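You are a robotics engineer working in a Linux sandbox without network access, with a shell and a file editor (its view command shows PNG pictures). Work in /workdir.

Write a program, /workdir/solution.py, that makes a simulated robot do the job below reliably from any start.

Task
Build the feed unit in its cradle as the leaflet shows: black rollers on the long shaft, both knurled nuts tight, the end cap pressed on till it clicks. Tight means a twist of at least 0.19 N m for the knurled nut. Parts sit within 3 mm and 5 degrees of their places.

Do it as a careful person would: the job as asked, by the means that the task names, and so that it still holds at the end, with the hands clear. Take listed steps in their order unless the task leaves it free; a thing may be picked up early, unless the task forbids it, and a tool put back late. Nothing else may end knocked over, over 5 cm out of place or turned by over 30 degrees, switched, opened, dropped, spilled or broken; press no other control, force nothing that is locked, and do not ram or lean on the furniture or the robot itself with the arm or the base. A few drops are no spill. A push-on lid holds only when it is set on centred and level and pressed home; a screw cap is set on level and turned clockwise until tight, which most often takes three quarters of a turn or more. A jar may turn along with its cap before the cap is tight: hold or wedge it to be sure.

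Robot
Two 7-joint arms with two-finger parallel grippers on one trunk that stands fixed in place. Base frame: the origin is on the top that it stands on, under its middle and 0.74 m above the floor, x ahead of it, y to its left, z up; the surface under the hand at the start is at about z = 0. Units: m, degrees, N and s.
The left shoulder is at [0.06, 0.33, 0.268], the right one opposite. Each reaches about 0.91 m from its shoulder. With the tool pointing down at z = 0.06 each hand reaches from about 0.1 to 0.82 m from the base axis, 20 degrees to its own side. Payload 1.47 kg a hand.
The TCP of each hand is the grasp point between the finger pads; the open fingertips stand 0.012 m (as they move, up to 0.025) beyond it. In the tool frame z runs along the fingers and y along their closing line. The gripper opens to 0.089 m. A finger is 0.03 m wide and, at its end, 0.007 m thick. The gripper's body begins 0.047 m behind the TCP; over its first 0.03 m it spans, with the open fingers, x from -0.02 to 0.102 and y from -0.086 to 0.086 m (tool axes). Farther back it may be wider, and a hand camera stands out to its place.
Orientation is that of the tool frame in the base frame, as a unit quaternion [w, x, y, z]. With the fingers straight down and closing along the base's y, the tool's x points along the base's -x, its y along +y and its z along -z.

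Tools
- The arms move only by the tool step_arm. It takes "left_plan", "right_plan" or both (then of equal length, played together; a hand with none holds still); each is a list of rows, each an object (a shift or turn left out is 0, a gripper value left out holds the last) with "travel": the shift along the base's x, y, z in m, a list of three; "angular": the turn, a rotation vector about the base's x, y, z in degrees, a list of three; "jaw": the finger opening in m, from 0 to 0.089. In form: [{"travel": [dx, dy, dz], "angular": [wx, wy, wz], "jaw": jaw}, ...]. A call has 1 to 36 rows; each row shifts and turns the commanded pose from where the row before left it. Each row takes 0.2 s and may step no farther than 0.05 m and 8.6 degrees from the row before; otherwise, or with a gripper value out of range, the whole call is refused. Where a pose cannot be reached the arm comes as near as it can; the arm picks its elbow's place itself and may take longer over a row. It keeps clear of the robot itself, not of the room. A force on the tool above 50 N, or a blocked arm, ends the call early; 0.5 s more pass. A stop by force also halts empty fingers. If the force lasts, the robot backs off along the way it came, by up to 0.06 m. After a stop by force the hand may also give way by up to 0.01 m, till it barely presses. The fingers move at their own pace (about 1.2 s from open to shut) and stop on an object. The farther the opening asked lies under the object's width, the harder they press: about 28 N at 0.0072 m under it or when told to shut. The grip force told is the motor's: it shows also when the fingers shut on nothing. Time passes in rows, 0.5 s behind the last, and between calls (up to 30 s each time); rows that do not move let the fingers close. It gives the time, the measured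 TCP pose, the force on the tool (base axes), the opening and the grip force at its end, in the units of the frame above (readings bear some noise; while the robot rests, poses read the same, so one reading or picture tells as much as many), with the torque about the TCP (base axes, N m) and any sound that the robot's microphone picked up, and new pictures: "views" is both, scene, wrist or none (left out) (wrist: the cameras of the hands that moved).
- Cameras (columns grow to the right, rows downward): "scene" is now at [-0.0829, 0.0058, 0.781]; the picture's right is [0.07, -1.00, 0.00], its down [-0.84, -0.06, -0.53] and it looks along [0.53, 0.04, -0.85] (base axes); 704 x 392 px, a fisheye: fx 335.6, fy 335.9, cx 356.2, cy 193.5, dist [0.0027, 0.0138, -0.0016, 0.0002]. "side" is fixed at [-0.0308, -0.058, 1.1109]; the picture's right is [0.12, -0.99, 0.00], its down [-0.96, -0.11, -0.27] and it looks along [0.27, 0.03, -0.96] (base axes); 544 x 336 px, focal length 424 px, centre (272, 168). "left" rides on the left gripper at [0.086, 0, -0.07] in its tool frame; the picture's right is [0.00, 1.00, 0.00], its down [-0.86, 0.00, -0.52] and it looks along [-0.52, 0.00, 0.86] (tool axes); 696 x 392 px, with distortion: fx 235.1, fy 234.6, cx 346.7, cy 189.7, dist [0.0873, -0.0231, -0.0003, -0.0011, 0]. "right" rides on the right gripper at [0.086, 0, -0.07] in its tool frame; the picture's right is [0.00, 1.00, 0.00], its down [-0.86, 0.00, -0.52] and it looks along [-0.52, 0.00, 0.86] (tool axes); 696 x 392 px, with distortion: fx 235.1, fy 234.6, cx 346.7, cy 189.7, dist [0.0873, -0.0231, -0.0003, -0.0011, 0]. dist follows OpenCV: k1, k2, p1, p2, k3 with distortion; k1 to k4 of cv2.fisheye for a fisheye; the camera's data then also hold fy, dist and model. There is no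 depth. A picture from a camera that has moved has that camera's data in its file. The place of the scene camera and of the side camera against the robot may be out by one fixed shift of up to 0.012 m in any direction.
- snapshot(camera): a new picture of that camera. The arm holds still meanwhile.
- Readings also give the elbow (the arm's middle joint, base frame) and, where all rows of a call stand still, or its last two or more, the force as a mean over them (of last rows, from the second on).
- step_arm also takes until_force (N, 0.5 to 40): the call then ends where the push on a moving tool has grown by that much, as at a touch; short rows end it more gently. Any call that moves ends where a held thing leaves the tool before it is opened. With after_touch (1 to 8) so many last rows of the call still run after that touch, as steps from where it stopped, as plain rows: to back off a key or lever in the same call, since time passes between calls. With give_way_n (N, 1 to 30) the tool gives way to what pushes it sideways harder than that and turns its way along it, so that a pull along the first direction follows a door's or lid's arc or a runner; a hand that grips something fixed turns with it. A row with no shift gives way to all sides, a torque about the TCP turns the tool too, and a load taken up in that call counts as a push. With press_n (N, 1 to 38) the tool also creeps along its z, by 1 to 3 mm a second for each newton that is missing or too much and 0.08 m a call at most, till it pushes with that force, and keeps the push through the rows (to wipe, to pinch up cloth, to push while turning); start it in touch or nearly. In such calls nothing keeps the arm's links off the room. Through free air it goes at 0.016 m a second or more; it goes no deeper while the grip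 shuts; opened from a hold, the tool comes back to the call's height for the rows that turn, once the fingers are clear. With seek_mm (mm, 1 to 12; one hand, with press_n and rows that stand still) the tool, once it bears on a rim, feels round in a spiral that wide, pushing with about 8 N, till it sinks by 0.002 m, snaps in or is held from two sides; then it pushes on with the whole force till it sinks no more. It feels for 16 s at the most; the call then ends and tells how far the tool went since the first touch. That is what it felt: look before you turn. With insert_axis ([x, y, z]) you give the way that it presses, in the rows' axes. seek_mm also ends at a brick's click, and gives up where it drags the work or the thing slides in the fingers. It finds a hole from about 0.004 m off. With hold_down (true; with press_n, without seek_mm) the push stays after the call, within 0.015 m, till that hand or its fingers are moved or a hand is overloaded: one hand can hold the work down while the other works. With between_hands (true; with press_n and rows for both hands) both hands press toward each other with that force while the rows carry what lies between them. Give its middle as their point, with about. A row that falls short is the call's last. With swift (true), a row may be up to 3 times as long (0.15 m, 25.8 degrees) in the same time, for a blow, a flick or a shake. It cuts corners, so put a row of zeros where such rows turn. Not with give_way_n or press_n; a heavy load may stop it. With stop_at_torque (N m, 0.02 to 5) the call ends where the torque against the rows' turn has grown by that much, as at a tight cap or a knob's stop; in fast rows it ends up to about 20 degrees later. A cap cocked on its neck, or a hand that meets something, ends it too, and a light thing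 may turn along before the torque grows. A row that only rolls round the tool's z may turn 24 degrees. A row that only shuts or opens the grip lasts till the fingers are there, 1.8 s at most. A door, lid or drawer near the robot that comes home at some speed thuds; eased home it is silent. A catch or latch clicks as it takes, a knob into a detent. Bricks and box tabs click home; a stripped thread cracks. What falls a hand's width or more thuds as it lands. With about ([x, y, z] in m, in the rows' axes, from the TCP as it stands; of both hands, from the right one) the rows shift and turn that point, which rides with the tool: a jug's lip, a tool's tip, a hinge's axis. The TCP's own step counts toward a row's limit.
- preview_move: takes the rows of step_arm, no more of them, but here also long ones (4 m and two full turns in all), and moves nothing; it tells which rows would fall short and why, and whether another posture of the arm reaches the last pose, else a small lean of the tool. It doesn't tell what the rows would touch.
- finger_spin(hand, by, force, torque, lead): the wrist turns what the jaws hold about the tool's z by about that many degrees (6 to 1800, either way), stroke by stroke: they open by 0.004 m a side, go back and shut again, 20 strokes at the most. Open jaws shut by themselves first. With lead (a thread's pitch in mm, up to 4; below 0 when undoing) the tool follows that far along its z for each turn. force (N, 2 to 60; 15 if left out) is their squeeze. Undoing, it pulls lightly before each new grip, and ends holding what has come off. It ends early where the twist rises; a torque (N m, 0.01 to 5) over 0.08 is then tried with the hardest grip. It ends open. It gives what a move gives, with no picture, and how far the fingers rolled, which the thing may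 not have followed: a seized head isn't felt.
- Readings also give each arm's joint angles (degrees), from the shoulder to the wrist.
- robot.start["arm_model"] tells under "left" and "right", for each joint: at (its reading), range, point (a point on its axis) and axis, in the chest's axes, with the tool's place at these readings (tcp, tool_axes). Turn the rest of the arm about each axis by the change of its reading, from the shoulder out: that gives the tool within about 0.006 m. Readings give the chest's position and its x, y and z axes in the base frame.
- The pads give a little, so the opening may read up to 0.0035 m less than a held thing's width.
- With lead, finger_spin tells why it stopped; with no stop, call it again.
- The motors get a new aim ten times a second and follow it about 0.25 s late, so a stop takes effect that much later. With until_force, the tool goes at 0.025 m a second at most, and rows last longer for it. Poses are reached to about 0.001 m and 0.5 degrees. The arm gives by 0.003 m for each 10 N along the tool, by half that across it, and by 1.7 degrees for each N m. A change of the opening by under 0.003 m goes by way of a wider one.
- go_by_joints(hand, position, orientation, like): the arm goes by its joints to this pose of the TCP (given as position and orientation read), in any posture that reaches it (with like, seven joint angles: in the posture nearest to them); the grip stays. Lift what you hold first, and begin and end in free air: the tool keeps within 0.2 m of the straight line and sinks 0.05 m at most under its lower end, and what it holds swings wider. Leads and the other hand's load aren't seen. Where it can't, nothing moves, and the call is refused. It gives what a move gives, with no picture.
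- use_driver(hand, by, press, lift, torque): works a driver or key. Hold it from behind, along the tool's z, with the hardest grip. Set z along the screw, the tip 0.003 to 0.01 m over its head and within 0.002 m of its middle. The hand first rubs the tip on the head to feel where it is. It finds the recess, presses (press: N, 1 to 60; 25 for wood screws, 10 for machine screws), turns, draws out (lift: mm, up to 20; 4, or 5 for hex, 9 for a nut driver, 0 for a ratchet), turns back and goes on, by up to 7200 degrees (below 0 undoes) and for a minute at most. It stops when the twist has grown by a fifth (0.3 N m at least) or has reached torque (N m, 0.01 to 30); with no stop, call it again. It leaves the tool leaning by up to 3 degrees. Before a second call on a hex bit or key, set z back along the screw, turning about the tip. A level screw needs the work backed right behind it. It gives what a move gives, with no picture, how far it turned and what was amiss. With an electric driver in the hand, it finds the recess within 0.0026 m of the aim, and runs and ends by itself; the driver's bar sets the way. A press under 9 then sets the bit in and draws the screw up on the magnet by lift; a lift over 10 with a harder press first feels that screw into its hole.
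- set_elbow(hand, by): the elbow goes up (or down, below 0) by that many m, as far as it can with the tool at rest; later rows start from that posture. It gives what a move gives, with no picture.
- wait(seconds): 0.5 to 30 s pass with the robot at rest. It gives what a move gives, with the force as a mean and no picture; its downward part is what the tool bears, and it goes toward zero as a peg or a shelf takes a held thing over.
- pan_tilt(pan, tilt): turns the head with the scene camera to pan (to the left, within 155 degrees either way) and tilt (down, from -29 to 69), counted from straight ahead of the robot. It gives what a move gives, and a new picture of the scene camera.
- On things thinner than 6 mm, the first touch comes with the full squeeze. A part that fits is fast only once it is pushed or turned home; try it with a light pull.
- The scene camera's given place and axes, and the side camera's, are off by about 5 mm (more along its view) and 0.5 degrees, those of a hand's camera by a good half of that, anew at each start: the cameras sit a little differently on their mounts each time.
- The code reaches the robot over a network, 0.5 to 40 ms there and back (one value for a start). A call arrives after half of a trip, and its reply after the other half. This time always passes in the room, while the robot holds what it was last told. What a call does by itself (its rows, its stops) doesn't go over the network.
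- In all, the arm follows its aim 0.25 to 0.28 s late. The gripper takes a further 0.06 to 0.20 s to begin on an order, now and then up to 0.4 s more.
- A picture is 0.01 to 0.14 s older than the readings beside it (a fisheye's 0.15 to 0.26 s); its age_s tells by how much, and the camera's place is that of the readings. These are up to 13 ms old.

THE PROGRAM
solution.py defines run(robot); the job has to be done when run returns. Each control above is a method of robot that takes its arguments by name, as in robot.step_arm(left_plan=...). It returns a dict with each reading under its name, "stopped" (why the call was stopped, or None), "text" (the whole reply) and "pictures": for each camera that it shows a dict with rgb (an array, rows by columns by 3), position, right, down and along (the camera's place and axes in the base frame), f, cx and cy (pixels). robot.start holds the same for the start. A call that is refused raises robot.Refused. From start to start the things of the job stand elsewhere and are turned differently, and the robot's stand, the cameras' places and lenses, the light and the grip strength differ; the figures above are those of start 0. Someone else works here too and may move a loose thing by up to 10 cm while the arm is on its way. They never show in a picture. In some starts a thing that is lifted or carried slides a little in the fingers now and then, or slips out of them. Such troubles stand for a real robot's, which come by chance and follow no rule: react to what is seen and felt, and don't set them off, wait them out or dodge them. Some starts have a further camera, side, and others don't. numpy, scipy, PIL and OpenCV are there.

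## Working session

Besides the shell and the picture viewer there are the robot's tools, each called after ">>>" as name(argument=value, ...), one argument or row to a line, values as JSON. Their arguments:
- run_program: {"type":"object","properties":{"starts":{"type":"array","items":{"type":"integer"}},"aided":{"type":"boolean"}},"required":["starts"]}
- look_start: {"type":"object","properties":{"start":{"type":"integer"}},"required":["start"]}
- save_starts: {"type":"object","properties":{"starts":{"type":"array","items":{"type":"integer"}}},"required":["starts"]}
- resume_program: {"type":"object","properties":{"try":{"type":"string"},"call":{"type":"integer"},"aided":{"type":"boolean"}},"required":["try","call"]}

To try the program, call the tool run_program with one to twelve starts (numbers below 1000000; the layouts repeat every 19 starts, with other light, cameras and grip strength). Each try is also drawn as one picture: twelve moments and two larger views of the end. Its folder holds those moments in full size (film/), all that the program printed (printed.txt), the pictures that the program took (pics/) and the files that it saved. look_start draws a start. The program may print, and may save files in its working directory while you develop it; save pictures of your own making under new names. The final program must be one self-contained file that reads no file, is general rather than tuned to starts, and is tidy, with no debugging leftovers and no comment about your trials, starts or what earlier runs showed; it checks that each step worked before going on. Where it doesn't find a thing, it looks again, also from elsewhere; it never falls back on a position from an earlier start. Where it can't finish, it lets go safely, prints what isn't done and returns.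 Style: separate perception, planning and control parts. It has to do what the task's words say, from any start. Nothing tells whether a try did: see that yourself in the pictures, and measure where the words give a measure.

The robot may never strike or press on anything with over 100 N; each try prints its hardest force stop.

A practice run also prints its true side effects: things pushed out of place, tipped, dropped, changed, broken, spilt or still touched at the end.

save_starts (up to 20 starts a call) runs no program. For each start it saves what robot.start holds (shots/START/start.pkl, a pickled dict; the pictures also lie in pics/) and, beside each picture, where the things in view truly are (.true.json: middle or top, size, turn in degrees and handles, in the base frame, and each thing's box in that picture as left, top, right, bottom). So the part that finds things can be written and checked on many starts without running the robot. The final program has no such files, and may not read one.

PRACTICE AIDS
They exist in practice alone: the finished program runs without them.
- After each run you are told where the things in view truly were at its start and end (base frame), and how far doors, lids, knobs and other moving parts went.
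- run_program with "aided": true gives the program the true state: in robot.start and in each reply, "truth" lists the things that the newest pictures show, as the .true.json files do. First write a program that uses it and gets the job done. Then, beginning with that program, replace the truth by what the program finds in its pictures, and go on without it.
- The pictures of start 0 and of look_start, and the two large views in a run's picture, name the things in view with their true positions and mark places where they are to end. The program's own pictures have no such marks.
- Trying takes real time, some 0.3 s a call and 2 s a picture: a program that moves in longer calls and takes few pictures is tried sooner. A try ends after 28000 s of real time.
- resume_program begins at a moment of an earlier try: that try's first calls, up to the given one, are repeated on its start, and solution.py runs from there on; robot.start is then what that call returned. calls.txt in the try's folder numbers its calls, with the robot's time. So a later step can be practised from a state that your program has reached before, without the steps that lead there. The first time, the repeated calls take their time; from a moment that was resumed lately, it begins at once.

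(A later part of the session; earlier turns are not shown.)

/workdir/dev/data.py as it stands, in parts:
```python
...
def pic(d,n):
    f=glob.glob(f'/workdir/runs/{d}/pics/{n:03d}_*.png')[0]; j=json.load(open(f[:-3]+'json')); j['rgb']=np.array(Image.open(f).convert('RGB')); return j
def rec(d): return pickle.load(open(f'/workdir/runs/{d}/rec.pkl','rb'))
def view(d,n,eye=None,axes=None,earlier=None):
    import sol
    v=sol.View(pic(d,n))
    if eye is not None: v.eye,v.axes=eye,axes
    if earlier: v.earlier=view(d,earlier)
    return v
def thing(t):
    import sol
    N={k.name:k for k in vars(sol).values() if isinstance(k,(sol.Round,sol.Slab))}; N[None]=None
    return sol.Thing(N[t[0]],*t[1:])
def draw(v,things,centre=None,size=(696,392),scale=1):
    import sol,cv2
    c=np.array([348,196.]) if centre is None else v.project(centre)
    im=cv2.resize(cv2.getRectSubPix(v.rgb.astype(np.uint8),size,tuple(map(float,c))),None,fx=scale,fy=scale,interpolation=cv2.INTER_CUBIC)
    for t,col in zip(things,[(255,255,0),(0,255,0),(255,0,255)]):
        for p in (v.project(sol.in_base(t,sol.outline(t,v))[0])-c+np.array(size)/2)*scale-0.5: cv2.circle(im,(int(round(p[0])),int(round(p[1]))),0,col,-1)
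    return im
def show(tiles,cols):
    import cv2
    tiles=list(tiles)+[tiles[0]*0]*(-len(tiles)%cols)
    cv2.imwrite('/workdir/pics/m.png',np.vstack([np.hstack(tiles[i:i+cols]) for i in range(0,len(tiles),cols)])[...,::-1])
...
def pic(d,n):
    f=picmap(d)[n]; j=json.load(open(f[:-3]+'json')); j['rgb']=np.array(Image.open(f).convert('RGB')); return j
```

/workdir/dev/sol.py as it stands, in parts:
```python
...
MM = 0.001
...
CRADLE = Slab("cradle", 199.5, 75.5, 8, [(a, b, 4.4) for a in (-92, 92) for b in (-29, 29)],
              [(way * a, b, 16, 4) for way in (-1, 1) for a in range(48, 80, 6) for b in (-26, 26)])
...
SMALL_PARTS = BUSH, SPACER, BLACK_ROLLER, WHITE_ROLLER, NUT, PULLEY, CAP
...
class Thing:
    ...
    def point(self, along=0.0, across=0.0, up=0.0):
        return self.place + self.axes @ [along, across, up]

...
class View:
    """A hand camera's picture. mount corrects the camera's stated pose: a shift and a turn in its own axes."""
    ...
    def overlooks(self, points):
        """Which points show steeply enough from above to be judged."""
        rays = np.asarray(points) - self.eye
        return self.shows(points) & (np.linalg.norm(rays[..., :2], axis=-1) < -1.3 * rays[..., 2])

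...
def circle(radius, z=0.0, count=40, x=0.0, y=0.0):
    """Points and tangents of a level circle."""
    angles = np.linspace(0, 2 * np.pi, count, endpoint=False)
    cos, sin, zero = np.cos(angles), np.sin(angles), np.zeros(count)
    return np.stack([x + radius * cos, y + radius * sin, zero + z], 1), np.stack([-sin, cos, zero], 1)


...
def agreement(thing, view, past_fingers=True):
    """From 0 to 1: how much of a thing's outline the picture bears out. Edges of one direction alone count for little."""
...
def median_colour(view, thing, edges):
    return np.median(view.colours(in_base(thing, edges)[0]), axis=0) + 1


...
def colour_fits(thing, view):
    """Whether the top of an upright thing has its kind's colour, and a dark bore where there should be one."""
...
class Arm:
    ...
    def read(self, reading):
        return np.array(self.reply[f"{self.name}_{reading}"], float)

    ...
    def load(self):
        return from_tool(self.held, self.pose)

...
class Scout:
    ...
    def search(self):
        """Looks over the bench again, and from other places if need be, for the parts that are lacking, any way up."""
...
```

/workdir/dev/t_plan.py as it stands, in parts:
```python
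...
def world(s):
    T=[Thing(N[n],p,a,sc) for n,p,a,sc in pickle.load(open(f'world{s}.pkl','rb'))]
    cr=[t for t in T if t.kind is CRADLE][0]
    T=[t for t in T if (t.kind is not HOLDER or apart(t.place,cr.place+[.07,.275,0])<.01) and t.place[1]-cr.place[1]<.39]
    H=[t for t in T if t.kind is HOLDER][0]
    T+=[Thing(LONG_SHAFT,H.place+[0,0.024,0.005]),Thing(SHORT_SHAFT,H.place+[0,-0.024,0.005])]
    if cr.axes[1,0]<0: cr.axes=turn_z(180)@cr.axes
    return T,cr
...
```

```bash
cd /workdir; grep -E "TROUBLE|CRASH|DEFEAT|END|SEARCH|REACH" runs/021_start*/trace.txt | sed 's/runs.021_start//; s/.trace.txt:#//' | cut -c1-260
```

```text
38 292 SEARCH ['black roller']
38 328 TROUBLE the right hand did not get to [ 0.6 -0.4  0.1] (stopped in row 21 (right hand): the force on the tool passed its limit at 50 N (the readings are from after the stop); the commanded pose is now the measured one)
38 545 SEARCH ['black roller']
38 581 TROUBLE the right hand did not get to [ 0.6 -0.4  0.1] (stopped in row 21 (right hand): the force on the tool passed its limit at 50 N (the readings are from after the stop); the commanded pose is now the measured one)
38 585 TROUBLE the right hand did not get to [ 0.6 -0.4  0.1] (stopped in row 28 (right hand): the force on the tool passed its limit at 50 N (the readings are from after the stop); the commanded pose is now the measured one)
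38 586 TROUBLE the right hand did not get to [ 0.6 -0.4  0.1] (stopped in row 13 (right hand): the force on the tool passed its limit at 58 N (the readings are from after the stop); the commanded pose is now the measured one)
38 587 TROUBLE the right hand did not get to [ 0.6 -0.4  0.1] (stopped in row 14 (right hand): the force on the tool passed its limit at 50 N (the readings are from after the stop); the commanded pose is now the measured one)
38 587 CRASH Traceback (most recent call last):
38 587 END 11 1145.8
39 559 TROUBLE the knurled nut slipped out of the fingers
39 559 SEARCH ['knurled nut']
39 620 TROUBLE it has slid in the fingers
39 634 SEARCH []
39 718 END 20 1593.2
40 538 END 20 1275.3
41 69 TROUBLE the black roller is no longer where it was
41 69 SEARCH ['black roller']
41 206 TROUBLE the flanged bush is no longer where it was
41 206 SEARCH ['flanged bush']
41 750 END 20 1566.5
42 198 TROUBLE the long shaft slipped out of the fingers
42 198 SEARCH ['long shaft']
42 REACH [175.7, -55.7, -124.1, 167.7, -175.4, 120.9, 139.0] [0.3193, 0.3029, 0.4082] .1, 167.7, -175.4, 120.9, 139.0] left_elbow: [0.3193, 0.3029, 0.4082] left hand out of reach, approached as far as the arm can: row 1 (row 1: joint 1, 5 at its end (1 is at t
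42 REACH [175.4, -55.7, -124.0, 167.8, -175.2, 120.4, 139.2] [0.3235, 0.3061, 0.4068] .0, 167.8, -175.2, 120.4, 139.2] left_elbow: [0.3235, 0.3061, 0.4068] left hand out of reach, approached as far as the arm can: row 4 (row 4: joint 1, 5 at its end (1 is at t
42 REACH [175.8, -55.9, -124.5, 167.6, -175.4, 120.6, 139.3] [0.3222, 0.3065, 0.4083] .5, 167.6, -175.4, 120.6, 139.3] left_elbow: [0.3222, 0.3065, 0.4083] left hand out of reach, approached as far as the arm can: row 3 (row 3: joint 1, 5 at its end (1 is at t
42 REACH [175.6, -55.9, -124.6, 167.6, -175.4, 120.2, 139.5] [0.3239, 0.3073, 0.4068] .6, 167.6, -175.4, 120.2, 139.5] left_elbow: [0.3239, 0.3073, 0.4068] left hand out of reach, approached as far as the arm can: row 4 (row 4: joint 1, 5 at its end (1 is at t
42 REACH [175.7, -55.8, -124.9, 167.6, -175.7, 120.2, 139.8] [0.3207, 0.306, 0.4088] 4.9, 167.6, -175.7, 120.2, 139.8] left_elbow: [0.3207, 0.306, 0.4088] left hand out of reach, approached as far as the arm can: row 3 (row 3: joint 1, 5 at its end (1 is at th
42 REACH [175.5, -55.9, -125.0, 167.4, -175.6, 119.4, 139.8] [0.3212, 0.3088, 0.4053] .0, 167.4, -175.6, 119.4, 139.8] left_elbow: [0.3212, 0.3088, 0.4053] left hand out of reach, approached as far as the arm can: row 5 (row 5: joint 1, 5 at its end (1 is at t
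42 REACH [175.6, -56.3, -125.4, 167.0, -175.6, 119.0, 140.1] [0.3241, 0.3072, 0.4066] .4, 167.0, -175.6, 119.0, 140.1] left_elbow: [0.3241, 0.3072, 0.4066] left hand out of reach, approached as far as the arm can: row 3 (row 3: joint 1, 5 at its end (1 is at t
42 REACH [175.8, -56.3, -126.1, 166.9, -176.0, 118.8, 140.5] [0.3241, 0.3072, 0.4066] .1, 166.9, -176.0, 118.8, 140.5] left_elbow: [0.3241, 0.3072, 0.4066] left hand out of reach, approached as far as the arm can: row 3 (row 3: joint 1, 5 at its end (1 is at t
42 REACH [175.8, -56.7, -125.8, 166.5, -175.3, 118.3, 140.0] [0.325, 0.3086, 0.4027] 5.8, 166.5, -175.3, 118.3, 140.0] left_elbow: [0.325, 0.3086, 0.4027] left hand out of reach, approached as far as the arm can: row 8 (row 8: joint 1, 5 at its end (1 is at th
42 REACH [175.8, -56.6, -126.2, 166.5, -175.6, 118.1, 140.4] [0.325, 0.3086, 0.4027] 6.2, 166.5, -175.6, 118.1, 140.4] left_elbow: [0.325, 0.3086, 0.4027] left hand out of reach, approached as far as the arm can: row 3 (row 3: joint 1, 5 at its end (1 is at th
42 596 TROUBLE the knurled nut slipped out of the fingers
42 596 SEARCH ['knurled nut']
42 721 END 20 1694.6
44 REACH [-13.4, -21.7, -22.6, 174.0, -11.3, 58.7, 6.4] [-0.0038, -0.3359, 0.5587] .6, 174.0, -11.3, 58.7, 6.4] right_elbow: [-0.0038, -0.3359, 0.5587] right hand out of reach, approached as far as the arm can: row 1 (row 1: the arm would meet the robot's body
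44 99 TROUBLE the right hand did not get to [ 0.3 -0.4  0. ] (out of reach)
44 REACH [-13.4, -21.7, -22.6, 174.1, -11.3, 58.7, 6.4] [-0.0038, -0.3359, 0.5587] .6, 174.1, -11.3, 58.7, 6.4] right_elbow: [-0.0038, -0.3359, 0.5587] right hand out of reach, approached as far as the arm can: row 1 (row 1: the arm would meet the robot's body
44 100 TROUBLE the right hand did not get to [ 0.1 -0.4  0. ] (out of reach)
44 101 SEARCH ['end cap']
44 REACH [-13.4, -21.7, -22.6, 174.1, -11.3, 58.6, 6.4] [-0.0038, -0.3359, 0.5587] .6, 174.1, -11.3, 58.6, 6.4] right_elbow: [-0.0038, -0.3359, 0.5587] right hand out of reach, approached as far as the arm can: row 1 (row 1: the arm would meet the robot's body
44 102 TROUBLE the right hand did not get to [ 0.5 -0.4  0.2] (out of reach)
44 REACH [-13.4, -21.7, -22.6, 174.1, -11.3, 58.6, 6.4] [-0.0038, -0.3359, 0.5587] .6, 174.1, -11.3, 58.6, 6.4] right_elbow: [-0.0038, -0.3359, 0.5587] right hand out of reach, approached as far as the arm can: row 1 (row 1: the arm would meet the robot's body
44 103 TROUBLE the right hand did not get to [ 0.3 -0.4  0.2] (out of reach)
44 REACH [-13.4, -21.7, -22.6, 174.1, -11.3, 58.6, 6.4] [-0.0038, -0.3359, 0.5587] .6, 174.1, -11.3, 58.6, 6.4] right_elbow: [-0.0038, -0.3359, 0.5587] right hand out of reach, approached as far as the arm can: row 1 (row 1: the arm would meet the robot's body
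44 104 TROUBLE the right hand did not get to [ 0.3 -0.3  0.2] (out of reach)
44 REACH [-13.4, -21.7, -22.6, 174.1, -11.3, 58.6, 6.4] [-0.0038, -0.3359, 0.5587] .6, 174.1, -11.3, 58.6, 6.4] right_elbow: [-0.0038, -0.3359, 0.5587] right hand out of reach, approached as far as the arm can: row 1 (row 1: the arm would meet the robot's body
44 105 TROUBLE the right hand did not get to [ 0.3 -0.2  0.2] (out of reach)
44 REACH [-13.4, -21.7, -22.6, 174.1, -11.3, 58.6, 6.4] [-0.0038, -0.3359, 0.5587] .6, 174.1, -11.3, 58.6, 6.4] right_elbow: [-0.0038, -0.3359, 0.5587] right hand out of reach, approached as far as the arm can: row 1 (row 1: the arm would meet the robot's body
44 106 TROUBLE the right hand did not get to [ 0.5 -0.2  0.2] (out of reach)
44 REACH [-13.4, -21.7, -22.6, 174.1, -11.3, 58.6, 6.4] [-0.0038, -0.3359, 0.5587] .6, 174.1, -11.3, 58.6, 6.4] right_elbow: [-0.0038, -0.3359, 0.5587] right hand out of reach, approached as far as the arm can: row 1 (row 1: the arm would meet the robot's body
44 107 TROUBLE the right hand did not get to [ 0.1 -0.7  0.3] (out of reach)
44 REACH [-13.4, -21.7, -22.6, 174.1, -11.3, 58.6, 6.4] [-0.0038, -0.3359, 0.5587] .6, 174.1, -11.3, 58.6, 6.4] right_elbow: [-0.0038, -0.3359, 0.5587] right hand out of reach, approached as far as the arm can: row 1 (row 1: the arm would meet the robot's body
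44 108 TROUBLE the right hand cannot rise
44 REACH [-13.4, -21.7, -22.6, 174.1, -11.3, 58.6, 6.4] [-0.0038, -0.3359, 0.5587] .6, 174.1, -11.3, 58.6, 6.4] right_elbow: [-0.0038, -0.3359, 0.5587] right hand out of reach, approached as far as the arm can: row 1 (row 1: the arm would meet the robot's body
44 109 TROUBLE the right hand did not get to [ 0.1 -0.7  0.3] (out of reach)
44 REACH [-13.4, -21.7, -22.6, 174.1, -11.3, 58.7, 6.4] [-0.0038, -0.3359, 0.5587] .6, 174.1, -11.3, 58.7, 6.4] right_elbow: [-0.0038, -0.3359, 0.5587] right hand out of reach, approached as far as the arm can: row 1 (row 1: the arm would meet the robot's body
44 110 TROUBLE the right hand cannot rise
44 REACH [-13.4, -21.7, -22.6, 174.1, -11.3, 58.6, 6.4] [-0.0038, -0.3359, 0.5587] .6, 174.1, -11.3, 58.6, 6.4] right_elbow: [-0.0038, -0.3359, 0.5587] right hand out of reach, approached as far as the arm can: row 1 (row 1: the arm would meet the robot's body
44 111 TROUBLE the right hand did not get to [ 0.1 -0.7  0.3] (out of reach)
44 REACH [-13.4, -21.7, -22.6, 174.1, -11.3, 58.6, 6.4] [-0.0038, -0.3359, 0.5587] .6, 174.1, -11.3, 58.6, 6.4] right_elbow: [-0.0038, -0.3359, 0.5587] right hand out of reach, approached as far as the arm can: row 1 (row 1: the arm would meet the robot's body
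44 112 TROUBLE the right hand cannot rise
44 REACH [-13.4, -21.7, -22.6, 174.1, -11.3, 58.7, 6.4] [-0.0038, -0.3359, 0.5587] .6, 174.1, -11.3, 58.7, 6.4] right_elbow: [-0.0038, -0.3359, 0.5587] right hand out of reach, approached as far as the arm can: row 1 (row 1: the arm would meet the robot's body
44 113 TROUBLE the right hand did not get to [ 0.1 -0.7  0.3] (out of reach)
44 REACH [-13.4, -21.7, -22.6, 174.1, -11.3, 58.6, 6.4] [-0.0038, -0.3359, 0.5587] .6, 174.1, -11.3, 58.6, 6.4] right_elbow: [-0.0038, -0.3359, 0.5587] right hand out of reach, approached as far as the arm can: row 1 (row 1: the arm would meet the robot's body
44 114 TROUBLE the right hand cannot rise
44 REACH [-13.4, -21.7, -22.6, 174.1, -11.3, 58.6, 6.4] [-0.0038, -0.3359, 0.5587] .6, 174.1, -11.3, 58.6, 6.4] right_elbow: [-0.0038, -0.3359, 0.5587] right hand out of reach, approached as far as the arm can: row 1 (row 1: the arm would meet the robot's body
44 115 TROUBLE the right hand did not get to [ 0.1 -0.7  0.3] (out of reach)
44 REACH [-13.4, -21.7, -22.6, 174.1, -11.3, 58.6, 6.4] [-0.0038, -0.3359, 0.5587] .6, 174.1, -11.3, 58.6, 6.4] right_elbow: [-0.0038, -0.3359, 0.5587] right hand out of reach, approached as far as the arm can: row 1 (row 1: the arm would meet the robot's body
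44 116 TROUBLE the right hand cannot rise
44 116 CRASH Traceback (most recent call last):
44 116 END 0 196.6
46 REACH [71.4, -34.4, -60.7, 171.2, -29.6, 66.7, 26.0] [0.0562, -0.4799, 0.5244] .7, 171.2, -29.6, 66.7, 26.0] right_elbow: [0.0562, -0.4799, 0.5244] right hand out of reach, approached as far as the arm can: row 1 (row 1: the arm would meet the robot's body;
46 68 TROUBLE the right hand did not get to [ 0.3 -0.2  0. ] (out of reach)
46 REACH [71.4, -34.4, -60.7, 171.2, -29.6, 66.7, 26.0] [0.0566, -0.4809, 0.5254] .7, 171.2, -29.6, 66.7, 26.0] right_elbow: [0.0566, -0.4809, 0.5254] right hand out of reach, approached as far as the arm can: row 1 (row 1: the arm would meet the robot's body;
46 69 TROUBLE the right hand did not get to [ 0.2 -0.3  0. ] (out of reach)
46 70 SEARCH ['white roller']
46 REACH [56.0, -21.1, -21.7, 173.6, -16.7, 59.2, 0.5] [0.0423, -0.391, 0.5599] 21.7, 173.6, -16.7, 59.2, 0.5] right_elbow: [0.0423, -0.391, 0.5599] right hand out of reach, approached as far as the arm can: row 1 (row 1: the arm would meet the robot's body; s
46 165 TROUBLE the right hand did not get to [ 0.4 -0.3  0. ] (out of reach)
46 REACH [56.0, -21.1, -21.7, 173.6, -16.7, 59.2, 0.5] [0.0416, -0.3916, 0.5586] 1.7, 173.6, -16.7, 59.2, 0.5] right_elbow: [0.0416, -0.3916, 0.5586] right hand out of reach, approached as far as the arm can: row 1 (row 1: the arm would meet the robot's body; 
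46 166 TROUBLE the right hand did not get to [ 0.2 -0.3  0. ] (out of reach)
46 167 SEARCH ['white roller']
46 REACH [56.0, -21.4, -21.6, 173.6, -16.7, 59.5, 0.5] [0.0424, -0.3937, 0.5594] 1.6, 173.6, -16.7, 59.5, 0.5] right_elbow: [0.0424, -0.3937, 0.5594] right hand out of reach, approached as far as the arm can: row 1 (row 1: the arm would meet the robot's body; 
46 168 TROUBLE the right hand did not get to [ 0.5 -0.3  0.2] (out of reach)
46 REACH [56.0, -21.4, -21.6, 173.6, -16.7, 59.5, 0.5] [0.0424, -0.3937, 0.5594] 1.6, 173.6, -16.7, 59.5, 0.5] right_elbow: [0.0424, -0.3937, 0.5594] right hand out of reach, approached as far as the arm can: row 1 (row 1: the arm would meet the robot's body; 
46 169 TROUBLE the right hand did not get to [ 0.3 -0.3  0.2] (out of reach)
46 REACH [56.0, -21.4, -21.6, 173.6, -16.7, 59.5, 0.5] [0.0424, -0.3937, 0.5594] 1.6, 173.6, -16.7, 59.5, 0.5] right_elbow: [0.0424, -0.3937, 0.5594] right hand out of reach, approached as far as the arm can: row 1 (row 1: the arm would meet the robot's body; 
46 170 TROUBLE the right hand did not get to [ 0.3 -0.2  0.2] (out of reach)
46 REACH [56.0, -21.4, -21.6, 173.6, -16.7, 59.5, 0.5] [0.0424, -0.3937, 0.5594] 1.6, 173.6, -16.7, 59.5, 0.5] right_elbow: [0.0424, -0.3937, 0.5594] right hand out of reach, approached as far as the arm can: row 1 (row 1: the arm would meet the robot's body; 
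46 171 TROUBLE the right hand did not get to [ 0.3 -0.1  0.2] (out of reach)
46 REACH [56.0, -21.4, -21.6, 173.6, -16.7, 59.5, 0.5] [0.0424, -0.3937, 0.5594] 1.6, 173.6, -16.7, 59.5, 0.5] right_elbow: [0.0424, -0.3937, 0.5594] right hand out of reach, approached as far as the arm can: row 1 (row 1: the arm would meet the robot's body; 
46 172 TROUBLE the right hand did not get to [ 0.5 -0.1  0.2] (out of reach)
46 REACH [56.0, -21.4, -21.6, 173.6, -16.7, 59.5, 0.5] [0.0424, -0.3937, 0.5594] 1.6, 173.6, -16.7, 59.5, 0.5] right_elbow: [0.0424, -0.3937, 0.5594] right hand out of reach, approached as far as the arm can: row 1 (row 1: the arm would meet the robot's body; 
46 173 TROUBLE the right hand did not get to [ 0.1 -0.7  0.3] (out of reach)
46 REACH [56.0, -21.4, -21.6, 173.6, -16.7, 59.5, 0.5] [0.0424, -0.3937, 0.5594] 1.6, 173.6, -16.7, 59.5, 0.5] right_elbow: [0.0424, -0.3937, 0.5594] right hand out of reach, approached as far as the arm can: row 1 (row 1: the arm would meet the robot's body; 
46 174 TROUBLE the right hand cannot rise
46 REACH [56.0, -21.4, -21.6, 173.6, -16.7, 59.5, 0.5] [0.0424, -0.3937, 0.5594] 1.6, 173.6, -16.7, 59.5, 0.5] right_elbow: [0.0424, -0.3937, 0.5594] right hand out of reach, approached as far as the arm can: row 1 (row 1: the arm would meet the robot's body; 
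46 175 TROUBLE the right hand did not get to [ 0.1 -0.7  0.3] (out of reach)
46 REACH [56.0, -21.4, -21.6, 173.6, -16.7, 59.5, 0.5] [0.0424, -0.3937, 0.5594] 1.6, 173.6, -16.7, 59.5, 0.5] right_elbow: [0.0424, -0.3937, 0.5594] right hand out of reach, approached as far as the arm can: row 1 (row 1: the arm would meet the robot's body; 
46 176 TROUBLE the right hand cannot rise
46 REACH [56.0, -21.4, -21.6, 173.6, -16.7, 59.5, 0.5] [0.0424, -0.3937, 0.5594] 1.6, 173.6, -16.7, 59.5, 0.5] right_elbow: [0.0424, -0.3937, 0.5594] right hand out of reach, approached as far as the arm can: row 1 (row 1: the arm would meet the robot's body; 
46 177 TROUBLE the right hand did not get to [ 0.1 -0.7  0.3] (out of reach)
46 REACH [56.0, -21.4, -21.6, 173.6, -16.7, 59.5, 0.5] [0.0424, -0.3937, 0.5594] 1.6, 173.6, -16.7, 59.5, 0.5] right_elbow: [0.0424, -0.3937, 0.5594] right hand out of reach, approached as far as the arm can: row 1 (row 1: the arm would meet the robot's body; 
46 178 TROUBLE the right hand cannot rise
46 REACH [56.0, -21.4, -21.6, 173.6, -16.7, 59.5, 0.5] [0.0424, -0.3937, 0.5594] 1.6, 173.6, -16.7, 59.5, 0.5] right_elbow: [0.0424, -0.3937, 0.5594] right hand out of reach, approached as far as the arm can: row 1 (row 1: the arm would meet the robot's body; 
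46 179 TROUBLE the right hand did not get to [ 0.1 -0.7  0.3] (out of reach)
46 REACH [56.0, -21.4, -21.6, 173.6, -16.7, 59.5, 0.5] [0.0424, -0.3937, 0.5594] 1.6, 173.6, -16.7, 59.5, 0.5] right_elbow: [0.0424, -0.3937, 0.5594] right hand out of reach, approached as far as the arm can: row 1 (row 1: the arm would meet the robot's body; 
46 180 TROUBLE the right hand cannot rise
46 REACH [56.0, -21.4, -21.6, 173.6, -16.7, 59.5, 0.5] [0.0424, -0.3937, 0.5594] 1.6, 173.6, -16.7, 59.5, 0.5] right_elbow: [0.0424, -0.3937, 0.5594] right hand out of reach, approached as far as the arm can: row 1 (row 1: the arm would meet the robot's body; 
46 181 TROUBLE the right hand did not get to [ 0.1 -0.7  0.3] (out of reach)
46 REACH [56.0, -21.4, -21.6, 173.6, -16.7, 59.5, 0.5] [0.0424, -0.3937, 0.5594] 1.6, 173.6, -16.7, 59.5, 0.5] right_elbow: [0.0424, -0.3937, 0.5594] right hand out of reach, approached as far as the arm can: row 1 (row 1: the arm would meet the robot's body; 
46 182 TROUBLE the right hand cannot rise
46 182 CRASH Traceback (most recent call last):
46 182 END 0 330.3
47 485 TROUBLE the flanged bush slipped out of the fingers
47 494 SEARCH ['flanged bush']
47 572 TROUBLE the flanged bush slipped out of the fingers
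47 572 SEARCH ['flanged bush']
47 817 END 20 1874.4
51 133 TROUBLE the flanged bush is no longer where it was
51 133 SEARCH ['flanged bush']
51 760 END 20 1565.3
52 596 END 20 1325.2
55 103 TROUBLE the belt pulley slipped out of the fingers
55 103 SEARCH ['belt pulley']
55 146 TROUBLE the right hand did not get to [ 0.6 -0.4  0.1] (stopped in row 23 (right hand): the force on the tool passed its limit at 50 N (the readings are from after the stop); the commanded pose is now the measured one)
55 147 TROUBLE the right hand did not get to [ 0.6 -0.4  0.1] (stopped in row 19 (right hand): the force on the tool passed its limit at 54 N (the readings are from after the stop); the commanded pose is now the measured one)
55 148 TROUBLE the right hand did not get to [ 0.6 -0.4  0.1] (stopped in row 19 (right hand): the force on the tool passed its limit at 50 N (the readings are from after the stop); the commanded pose is now the measured one)
55 148 CRASH Traceback (most recent call last):
55 148 END 0 311.7
56 606 END 20 1338.2
```

```bash
cd /workdir; grep -A14 "CRASH" runs/021_start38/trace.txt | tail -8 | cut -c1-250; grep -A24 "CRASH" runs/021_start44/trace.txt | tail -5| cut -c1-250; echo; grep -E "^#" runs/021_start38/trace.txt | grep -E "SURVEY|TUMB|EXAM|SEARCH|TROUBLE|TAKE" | cut -c1-330; echo; awk '/^32[5-9] |^33[0-2] |^58[0-9] /' runs/021_start38/trace.txt | cut -c1-200
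```

```text
  File "solution.py", line 1770, in g
    r=f(*a,**k)
  File "solution.py", line 1523, in build
    self.do(step)
    ~~~~~~~^^^^^^
  File "solution.py", line 1770, in g
    r=f(*a,**k)
  File "solution.py", line 1534, in do
    views = self.look_again(offsets) if bench.lacking else []
            ~~~~~~~~~~~~~~~^^^^^^^^^
  File "solution.py", line 1472, in look_again
    for part in self.bench.update(views):
                ~~~~~~~~~~~~~~~~~^^^^^^^

# 105 EXAM black roller [644.5  34.   10. ] 0.33 -> [643.8  34.1  10.6] lean 0 score 0.00 true [-156.8  -29.1   -0.6    0. ]
# 105 SURVEY [321.9 -25.    0. ] 90.05 19 [array([-3.6,  2.1,  1.5, -4.2,  5.4, -1.9]), array([ 0.5,  1.5, -2.3,  0.4, -1.6, -2.1])]
# 105 TAKE 0 spacer sleeve right aside cost 1.2 [ 252.2 -270.6    0. ] lean 0 tilt 8 8 roll 193 193 t 186.8
# 116 TAKE 0 flanged bush left aside cost 1.2 [246.4 240.9   0. ] lean 0 tilt 8 8 roll 176 179 t 211.5
# 131 TAKE 0 lower frame left fit cost 1.3 [474.1 235.9   0. ] lean 0 tilt 0 0 roll 285 323 t 241.3
# 156 TAKE 1 flanged bush left fit cost 0.5 [202.8  94.7   0. ] lean 0 tilt 0 0 roll 309 312 t 283.1
# 178 TAKE 2 flanged bush left fit cost 0.5 [189.   31.6   0. ] lean 0 tilt 0 0 roll 147 145 t 316.1
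# 200 TAKE 3 long shaft left fit cost 0.4 [391.8 274.3   5. ] lean 0 tilt 0 0 roll 220 222 t 348.1
# 222 TAKE 4 short shaft left fit cost 0.5 [391.9 226.3   5. ] lean 0 tilt 0 0 roll 157 155 t 380.4
# 239 TAKE 5 spacer sleeve left fit cost 0.6 [ 395.7 -122.7    0. ] lean 0 tilt 0 0 roll 203 162 t 410.6
# 266 TAKE 6 spacer sleeve right fit cost 0.8 [ 400.7 -344.3    0. ] lean 0 tilt 0 0 roll 192 192 t 459.7
# 292 SEARCH ['black roller']
# 323 TUMB black roller [(array([ 607., -413.,   15.]), 0.19), (array([ 189., -293.,   10.]), 0.16), (array([ -33., -288.,   17.]), 0.14), (array([ 124., -414.,   16.]), 0.13)]
# 328 TROUBLE the right hand did not get to [ 0.6 -0.4  0.1] (stopped in row 21 (right hand): the force on the tool passed its limit at 50 N (the readings are from after the stop); the commanded pose is now the measured one)
# 331 EXAM black roller [ 607.2 -412.8   14.8] 0.19 -> [ 591.8 -428.3   18.7] lean 66 score 0.08 true [-402.8  135.3   -8.7    0. ]
# 343 EXAM black roller [ 188.6 -292.9   10.2] 0.16 -> [ 188.8 -292.4    9.6] lean 3 score 0.12 true [ 0.2 -0.6  0.4  0. ]
# 353 EXAM black roller [ -33.3 -287.5   16.8] 0.14 -> [ -49.  -304.3   18.6] lean 52 score 0.03 true [238.   11.3  -8.6   0. ]
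# 362 EXAM black roller [ 124.5 -414.4   15.8] 0.13 -> [ 110.9 -412.3   18.2] lean 48 score 0.07 true [ 78.1 119.3  -8.2   0. ]
# 408 EXAM black roller [646.9 130.9  10. ] 0.29 -> [646.  131.2  11.6] lean 0 score 0.00 true [-159.  -126.2   -1.6    0. ]
# 408 TUMB black roller [(array([490.,   9.,  24.]), 0.21), (array([ 190., -293.,   11.]), 0.2), (array([306., 183.,  14.]), 0.18), (array([299., 389.,   9.]), 0.17)]
# 417 EXAM black roller [489.6   9.2  24.5] 0.21 -> [485.3   2.4  25.9] lean 59 score 0.05 true [  1.7   2.6 -15.9   0. ]
# 427 EXAM black roller [ 190.  -293.    11.4] 0.20 -> [ 189.1 -292.5    9.2] lean 1 score 0.12 true [-0.1 -0.5  0.8  0. ]
# 436 EXAM black roller [306.2 182.5  14.4] 0.18 -> [305.7 182.3  13.4] lean 86 score 0.14 true [ 120.3 -109.3   -3.4    0. ]
# 446 EXAM black roller [299.3 388.6   9.4] 0.17 -> [299.  390.    7.7] lean 180 score 0.06 true [ 127.  -317.     2.3    0. ]
# 446 TAKE 7 black roller right fit cost 0.5 [167.  -89.3   0. ] lean 0 tilt 0 0 roll 234 229 t 864.5
# 467 TAKE 8 white roller right fit cost 0.5 [425.5  72.8   0. ] lean 0 tilt 0 0 roll 242 242 t 906.9
# 496 TAKE 9 spacer sleeve right fit cost 0.6 [ 345.4 -281.1    0. ] lean 0 tilt 0 0 roll 240 239 t 947.8
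# 520 TAKE 10 spacer sleeve right fit cost 0.6 [ 442.1 -284.7    0. ] lean 0 tilt 0 0 roll 243 242 t 991.9
# 545 SEARCH ['black roller']
# 576 TUMB black roller [(array([ 605., -413.,   17.]), 0.19), (array([ 642., -413.,   16.]), 0.19), (array([400., 223.,  23.]), 0.17), (array([452., -77.,  16.]), 0.14)]
# 581 TROUBLE the right hand did not get to [ 0.6 -0.4  0.1] (stopped in row 21 (right hand): the force on the tool passed its limit at 50 N (the readings are from after the stop); the commanded pose is now the measured one)
# 584 EXAM black roller [ 604.6 -412.7   16.8] 0.19 -> [ 590.3 -428.    18.3] lean 66 score 0.08 true [-401.3  135.    -8.3    0. ]
# 585 TROUBLE the right hand did not get to [ 0.6 -0.4  0.1] (stopped in row 28 (right hand): the force on the tool passed its limit at 50 N (the readings are from after the stop); the commanded pose is now the measured one)
# 586 TROUBLE the right hand did not get to [ 0.6 -0.4  0.1] (stopped in row 13 (right hand): the force on the tool passed its limit at 58 N (the readings are from after the stop); the commanded pose is now the measured one)
# 587 TROUBLE the right hand did not get to [ 0.6 -0.4  0.1] (stopped in row 14 (right hand): the force on the tool passed its limit at 50 N (the readings are from after the stop); the commanded pose is now the measured one)

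325 592.6 step r 23  [ 613.5 -408.8   84.7] [1.0, -0.4, -0.7] 0.0889   
327 snapshot {'camera': 'right'}
328 598.2 step r 21  [ 602.2 -412.5  174.1] [0.7, 1.2, 0.5] 0.0889 the force on the tool passed its limit at 50 N (the readings  
329 602.6 step r 19  [ 608.4 -416.9   81.9] [0.6, -0.7, -0.1] 0.0889   
331 snapshot {'camera': 'right'}
332 612.4 step r 32  [ 193.2 -260.2   67.4] [0.0, 0.3, 0.8] 0.0889   
580 snapshot {'camera': 'right'}
581 1125.7 step r 21  [ 611.4 -413.9  167.6] [-0.8, 0.4, 1.1] 0.0888 the force on the tool passed its limit at 50 N (the readings  
582 1130.8 step r 19  [ 607.  -414.    84.1] [-0.1, -0.8, 0.1] 0.0888   
584 snapshot {'camera': 'right'}
585 1139.2 step r 35  [ 632.1 -408.1  211.4] [-1.2, -1.6, 0.2] 0.0885 the force on the tool passed its limit at 50 N (the readings  
586 1142.5 step r 13  [ 656.4 -413.8  159.2] [-1.7, 0.5, 0.5] 0.0889 the force on the tool passed its limit at 58 N (the readings  
587 1145.8 step r 20  [ 635.5 -437.7  209.5] [-2.9, -0.6, 0.5] 0.0872 the force on the tool passed its limit at 50 N (the readings  
```

View /workdir/runs/021_start38/film.png

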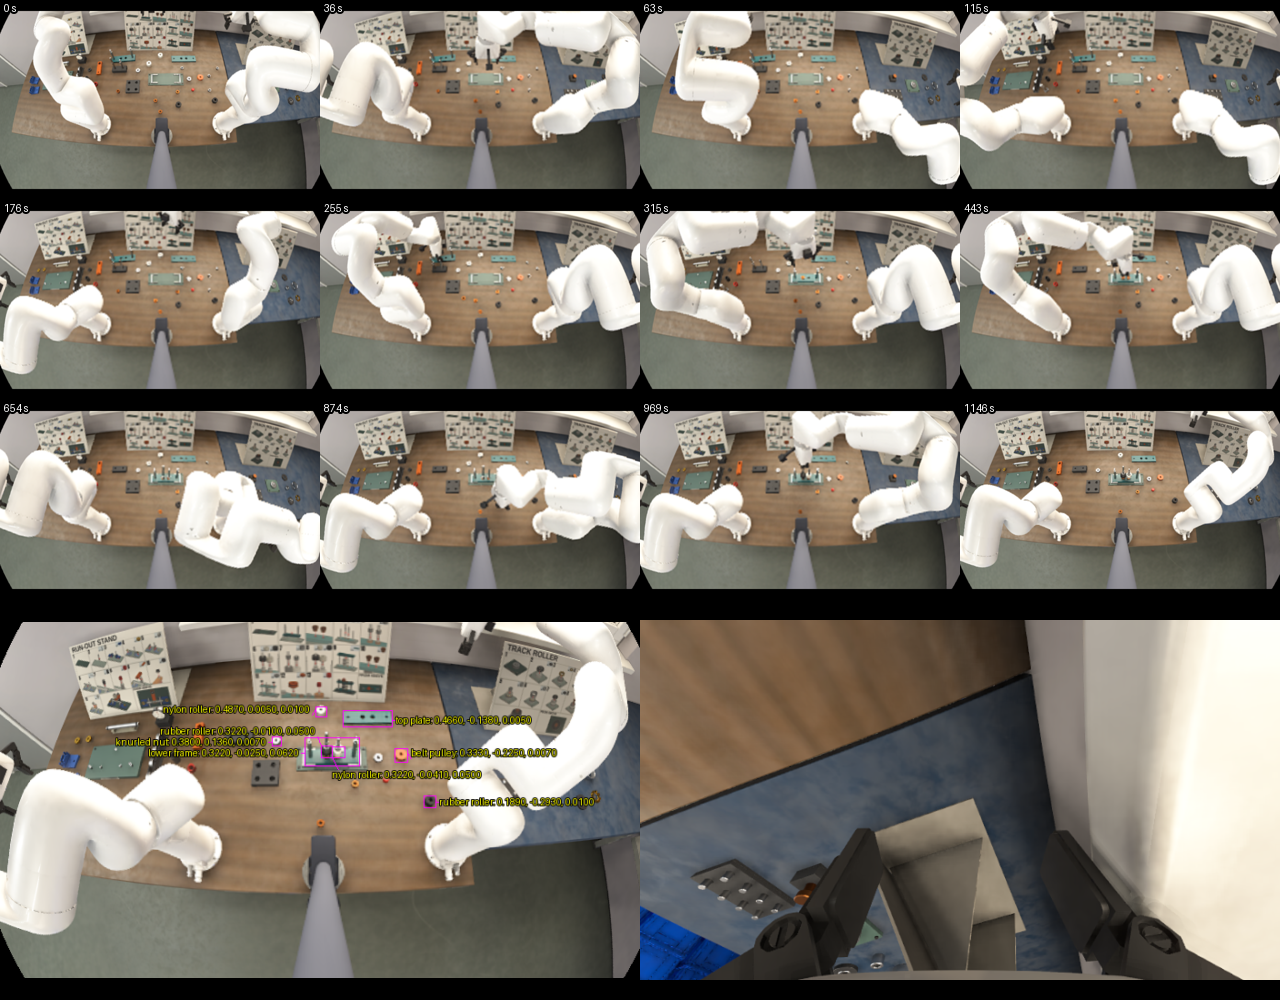

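```bash
cd /workdir/dev; cat t_rec.py; cat > /tmp/a.py <<'E'
import sys; sys.path.insert(0,'/workdir/dev')
from sol import *
from data import *
d='021_start38'; R=[r for r in rec(d) if r['who']=='exam']
tiles=[]
for r in R:
    if r['n'] in (343,427):
        V=[view(d,*v) for v in r['views']]; t=thing(r['seen'])
        for v in V:
            k=t.kind; b=median_colour(v,t,circle(k.radius+15*MM)); f=median_colour(v,t,circle((k.radius+k.bore)/2,k.height)); h=median_colour(v,t,circle(k.bore/2.5,k.height))
            print(f,b,h,f[1]/f[0],f[2]/f[0],agreement(t,v),agreement(t,v.hues),colour_fits(t,v))
            tiles.append(draw(v,[],t.middle,(130,100),3))
show(tiles,3)
E
python /tmp/a.py
```

```text
from sol import *
from data import *
import sys,time
np.set_printoptions(precision=1)
what=sys.argv[1]
for d in sys.argv[2:]:
    d,*ns=d.split(':')
    for r in rec(d):
        if r['who']!=what or ns and str(r['n']) not in ns: continue
        V=[view(d,*v) for v in r['views']]; T=[thing(t) for t in r['things']]; t0=time.time()
        if what=='exam':
            g=thing(r['thing']); f=examine(g,V,resting_heights(T,g.kind)); tr=r['true']
            print(d,r['n'],g.kind.name[:6],f.middle*1000,'lean %.0f %.2f'%(f.lean,f.score),None if tr is None else ((thing(r['seen']).middle-f.middle)*1000+tr[:3],tr[3]),'t%.0f'%(time.time()-t0))
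        else:
            k=thing((r['kind'],UP)).kind; cr=[t for t in T if t.kind is CRADLE][0]
            F=find_tumbled(k,V,cr.place,Bench.SPREAD,resting_heights(T,k))
            print(d,r['n'],k.name[:6],*[f'{np.round(f.middle*1000)} {f.score:.2f}' for f in F[:4]],'t%.0f'%(time.time()-t0))
[88.02 72.97 60.15] [151.27 106.48  71.22] [10.07  6.13  3.99] 0.82898587 0.6832949 0.5301913716123143 0.2319837596976038 False
[97.89 81.02 67.25] [162.37 115.23  80.72] [31.3  22.62 16.14] 0.8276645 0.687051 0.6434877707885471 0.16525246153720966 False
[88.76 73.24 60.16] [173.88 118.74  74.29] [45.13 35.31 27.08] 0.8251365 0.67773706 0.5669066912893038 0.17830929251466227 False
[84.5  69.27 57.52] [144.25 101.06  67.75] [16.24 10.87  5.94] 0.8196921 0.68072414 0.5433537750002172 0.22324399653544463 False
[98.32 82.   67.82] [156.68 109.18  71.91] [38.3  29.75 21.6 ] 0.833975 0.68972886 0.6176727715368163 0.17474506552171926 False
[87.09 72.22 59.27] [169.94 115.71  72.94] [47.75 37.52 29.47] 0.8292812 0.6805662 0.6221142949003966 0.17280327123000078 False
```

View /workdir/pics/m.png

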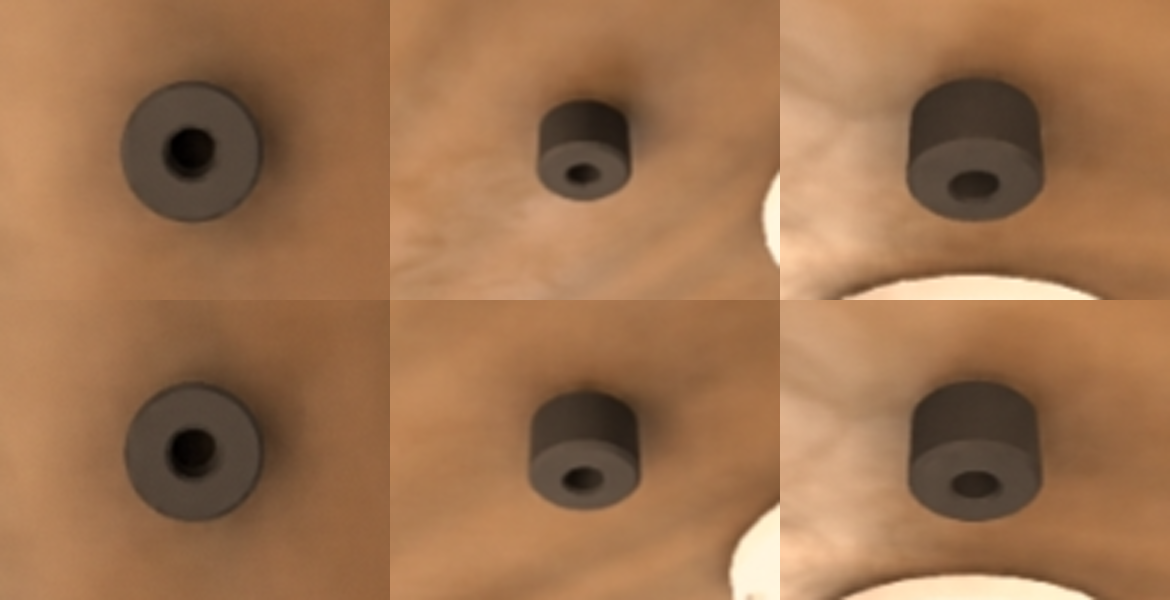

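```bash
cd /workdir/dev; cat > t_col2.py <<'E'
from t_plan import world
from sol import *
from data import *
import re,os,collections
def survey_views(d):
    L=open(f'../runs/{d}/trace.txt').read(); sv=re.search(r'# (\d+) SURVEY.*',L)
    if not sv: return None
    m=[np.array(eval(x))*MM for x in re.findall(r'array\((\[.*?\])\)',sv[0])]
    cam={int(n):c for n,c in re.findall(r"(\d+) snapshot \{'camera': '(\w+)'",L)}
    V=[]
    for n in cam:
        if 4<n<=min(int(sv[1]),60):
            v=View(pic(d,n),m[cam[n]=='left']); v.cam=cam[n]; V.append(v)
    return V
if __name__=='__main__':
  rows=[]
  for d in sorted(os.listdir('../runs')):
    if d[:3] not in ('015','021'): continue
    V=survey_views(d)
    if not V: continue
    T,cr=world(int(d.split('start')[1])%19)
    C={c:np.median([median_colour(v,cr,circle(0.4*CRADLE.width,CRADLE.height)) for v in V if v.cam==c and v.overlooks(cr.place)] or [[np.nan]*3],axis=0) for c in('left','right')}
    print(d,C['left'],C['right'])
    for t in T:
        if t.kind in SMALL_PARTS:
            k=t.kind
            for v in V:
                if v.overlooks(t.point(up=k.height)):
                    b=median_colour(v,t,circle(k.radius+15*MM)); f=median_colour(v,t,circle((k.radius+k.bore)/2,k.height))
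                    rows.append((k.name,d,f,b,C[v.cam]))
  pickle.dump(rows,open('/tmp/col.pkl','wb'))
E
python t_col2.py; python -c "import matplotlib" 
```

```text
015_start0 [131.69 159.57 154.02] [122.91 158.66 155.57]
015_start1 [146.47 177.97 158.05] [117.03 145.92 130.87]
015_start10 [162.15 192.97 177.28] [152.95 185.46 170.22]
015_start11 [157.59 185.78 174.09] [120.83 147.93 137.03]
015_start12 [117.04 143.   145.77] [123.54 145.11 141.51]
015_start15 [124.18 145.22 124.48] [121.8  149.85 130.09]
015_start16 [141.9  170.07 154.87] [131.49 160.81 148.49]
015_start3 [162.09 195.96 179.93] [179.84 220.06 199.6 ]
015_start5 [212.31 252.21 230.23] [200.32 228.27 203.96]
015_start6 [181.18 219.98 206.77] [167.15 209.78 191.26]
015_start7 [187.72 219.03 199.91] [186.4  212.99 192.57]
021_start38 [153.9  177.3  157.35] [161.1  165.59 133.02]
021_start39 [159.74 190.52 167.71] [137.33 165.7  151.22]
021_start40 [163.43 196.15 182.03] [158.2  203.33 192.11]
021_start41 [152.12 179.62 165.97] [188.96 222.27 210.72]
021_start42 [144.99 164.16 145.28] [136.27 163.81 147.  ]
021_start44 [217.89 255.98 252.75] [201.69 246.4  230.77]
021_start46 [155.77 190.68 171.85] [153.56 183.42 162.56]
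021_start47 [139.92 162.57 147.32] [149.32 175.53 162.11]
021_start51 [178.56 216.98 195.5 ] [174.96 208.79 191.86]
021_start52 [165.96 190.72 167.87] [158.98 191.03 169.39]
021_start55 [ 94.92 118.67 113.87] [119.63 151.92 144.69]
021_start56 [199.61 235.92 206.99] [150.64 178.67 155.84]Traceback (most recent call last):
  File "<string>", line 1, in <module>
    import matplotlib
ModuleNotFoundError: No module named 'matplotlib'
```

```bash
cd /workdir/dev; cat > /tmp/a.py <<'E'
import pickle,numpy as np
np.set_printoptions(precision=2,suppress=True,linewidth=170)
R=pickle.load(open('/tmp/col.pkl','rb'))
ref=np.array([1,1.21,1.13])
for k in dict.fromkeys(r[0] for r in R):
    F=np.array([r[2] for r in R if r[0]==k]); B=np.array([r[3] for r in R if r[0]==k]); C=np.array([r[4] for r in R if r[0]==k])
    N=F/C*ref; q=[0.5,2,10,50,90,98,99.5]
    print(k,len(F))
    for nm,X in(('raw',F),('nrm',N)):
        print('  ',nm,'g',np.percentile(X[:,1]/X[:,0],q),'b',np.percentile(X[:,2]/X[:,0],q),'g-b',np.percentile((X[:,1]-X[:,2])/X[:,0],q))
    print('   light bench',np.percentile(F.mean(1)/B.mean(1),q),'cradle',np.percentile(F.mean(1)/C.mean(1),q))
B=np.array([r[3] for r in R]); print(np.percentile(B[:,1]/B[:,0],q),np.percentile(B[:,2]/B[:,0],q))
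E
python /tmp/a.py
```

```text
white roller 421
   raw g [0.93 0.95 0.99 1.   1.01 1.02 1.03] b [0.84 0.89 0.98 1.   1.01 1.04 1.05] g-b [-0.02 -0.02 -0.01  0.    0.02  0.05  0.09]
   nrm g [0.94 0.94 0.95 1.01 1.05 1.06 1.16] b [0.89 0.9  0.93 1.02 1.1  1.12 1.22] g-b [-0.08 -0.07 -0.05 -0.02  0.04  0.07  0.07]
   light bench [1.02 1.13 1.38 1.82 2.41 2.74 2.98] cradle [1.06 1.06 1.21 1.51 1.84 2.   2.12]
belt pulley 174
   raw g [0.46 0.46 0.52 0.74 0.94 0.98 1.  ] b [0.12 0.13 0.23 0.49 0.72 0.77 0.84] g-b [0.13 0.16 0.19 0.25 0.32 0.34 0.35]
   nrm g [0.46 0.47 0.52 0.73 0.96 1.02 1.03] b [0.13 0.14 0.23 0.49 0.75 0.83 0.86] g-b [0.13 0.15 0.17 0.23 0.31 0.34 0.34]
   light bench [1.13 1.16 1.22 1.32 1.49 1.62 1.66] cradle [0.82 0.89 0.98 1.13 1.32 1.52 1.69]
black roller 400
   raw g [0.83 0.84 0.92 0.95 0.99 1.04 1.05] b [0.68 0.69 0.85 0.92 1.   1.1  1.11] g-b [-0.1  -0.08 -0.02  0.04  0.08  0.14  0.14]
   nrm g [0.92 0.93 0.94 0.96 0.99 1.02 1.03] b [0.87 0.9  0.92 0.94 0.97 1.   1.  ] g-b [-0.01 -0.    0.    0.02  0.04  0.07  0.08]
   light bench [0.56 0.58 0.67 0.79 0.89 0.93 0.95] cradle [0.29 0.4  0.52 0.63 0.74 0.83 0.97]
end cap 187
   raw g [0.31 0.33 0.37 0.51 0.7  0.78 0.84] b [0.26 0.27 0.32 0.46 0.64 0.71 0.81] g-b [0.02 0.03 0.04 0.06 0.09 0.1  0.11]
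   nrm g [0.29 0.32 0.37 0.52 0.72 0.79 0.83] b [0.25 0.26 0.32 0.47 0.68 0.76 0.82] g-b [0.01 0.02 0.03 0.05 0.07 0.09 0.1 ]
   light bench [0.81 0.89 1.05 1.15 1.33 1.4  1.52] cradle [0.67 0.72 0.81 0.95 1.11 1.17 1.2 ]
flanged bush 783
   raw g [0.5  0.51 0.55 0.6  0.69 1.   1.  ] b [0.18 0.2  0.25 0.32 0.44 0.89 0.98] g-b [0.02 0.09 0.24 0.28 0.31 0.32 0.34]
   nrm g [0.5  0.52 0.55 0.61 0.7  1.   1.06] b [0.18 0.22 0.26 0.32 0.46 0.93 1.04] g-b [-0.02  0.07  0.23  0.28  0.31  0.32  0.34]
   light bench [0.29 0.35 0.48 0.78 1.08 1.21 1.35] cradle [0.18 0.25 0.35 0.58 0.96 1.25 1.34]
knurled nut 416
   raw g [0.87 0.91 0.95 0.99 1.02 1.05 1.06] b [0.75 0.86 0.92 0.98 1.04 1.08 1.1 ] g-b [-0.06 -0.05 -0.03  0.01  0.04  0.09  0.12]
   nrm g [0.92 0.93 0.96 1.   1.03 1.06 1.15] b [0.87 0.91 0.95 1.01 1.08 1.11 1.21] g-b [-0.09 -0.08 -0.06 -0.01  0.04  0.06  0.07]
   light bench [0.64 0.71 0.9  1.36 1.78 1.99 2.11] cradle [0.43 0.52 0.65 0.98 1.47 1.77 1.91]
spacer sleeve 740
   raw g [0.85 0.86 0.91 0.96 1.   1.02 1.04] b [0.7  0.75 0.84 0.93 1.   1.05 1.07] g-b [-0.05 -0.03 -0.    0.03  0.08  0.12  0.14]
   nrm g [0.85 0.88 0.92 0.97 1.01 1.03 1.07] b [0.75 0.81 0.88 0.96 1.02 1.06 1.11] g-b [-0.07 -0.06 -0.03  0.01  0.05  0.08  0.11]
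   light bench [0.75 0.84 0.97 1.28 1.59 1.76 1.85] cradle [0.53 0.59 0.74 1.06 1.41 1.69 1.82]
[0.69 0.71 0.76 0.8  0.87 0.93 1.  ] [0.44 0.48 0.53 0.6  0.72 0.85 0.95]
```

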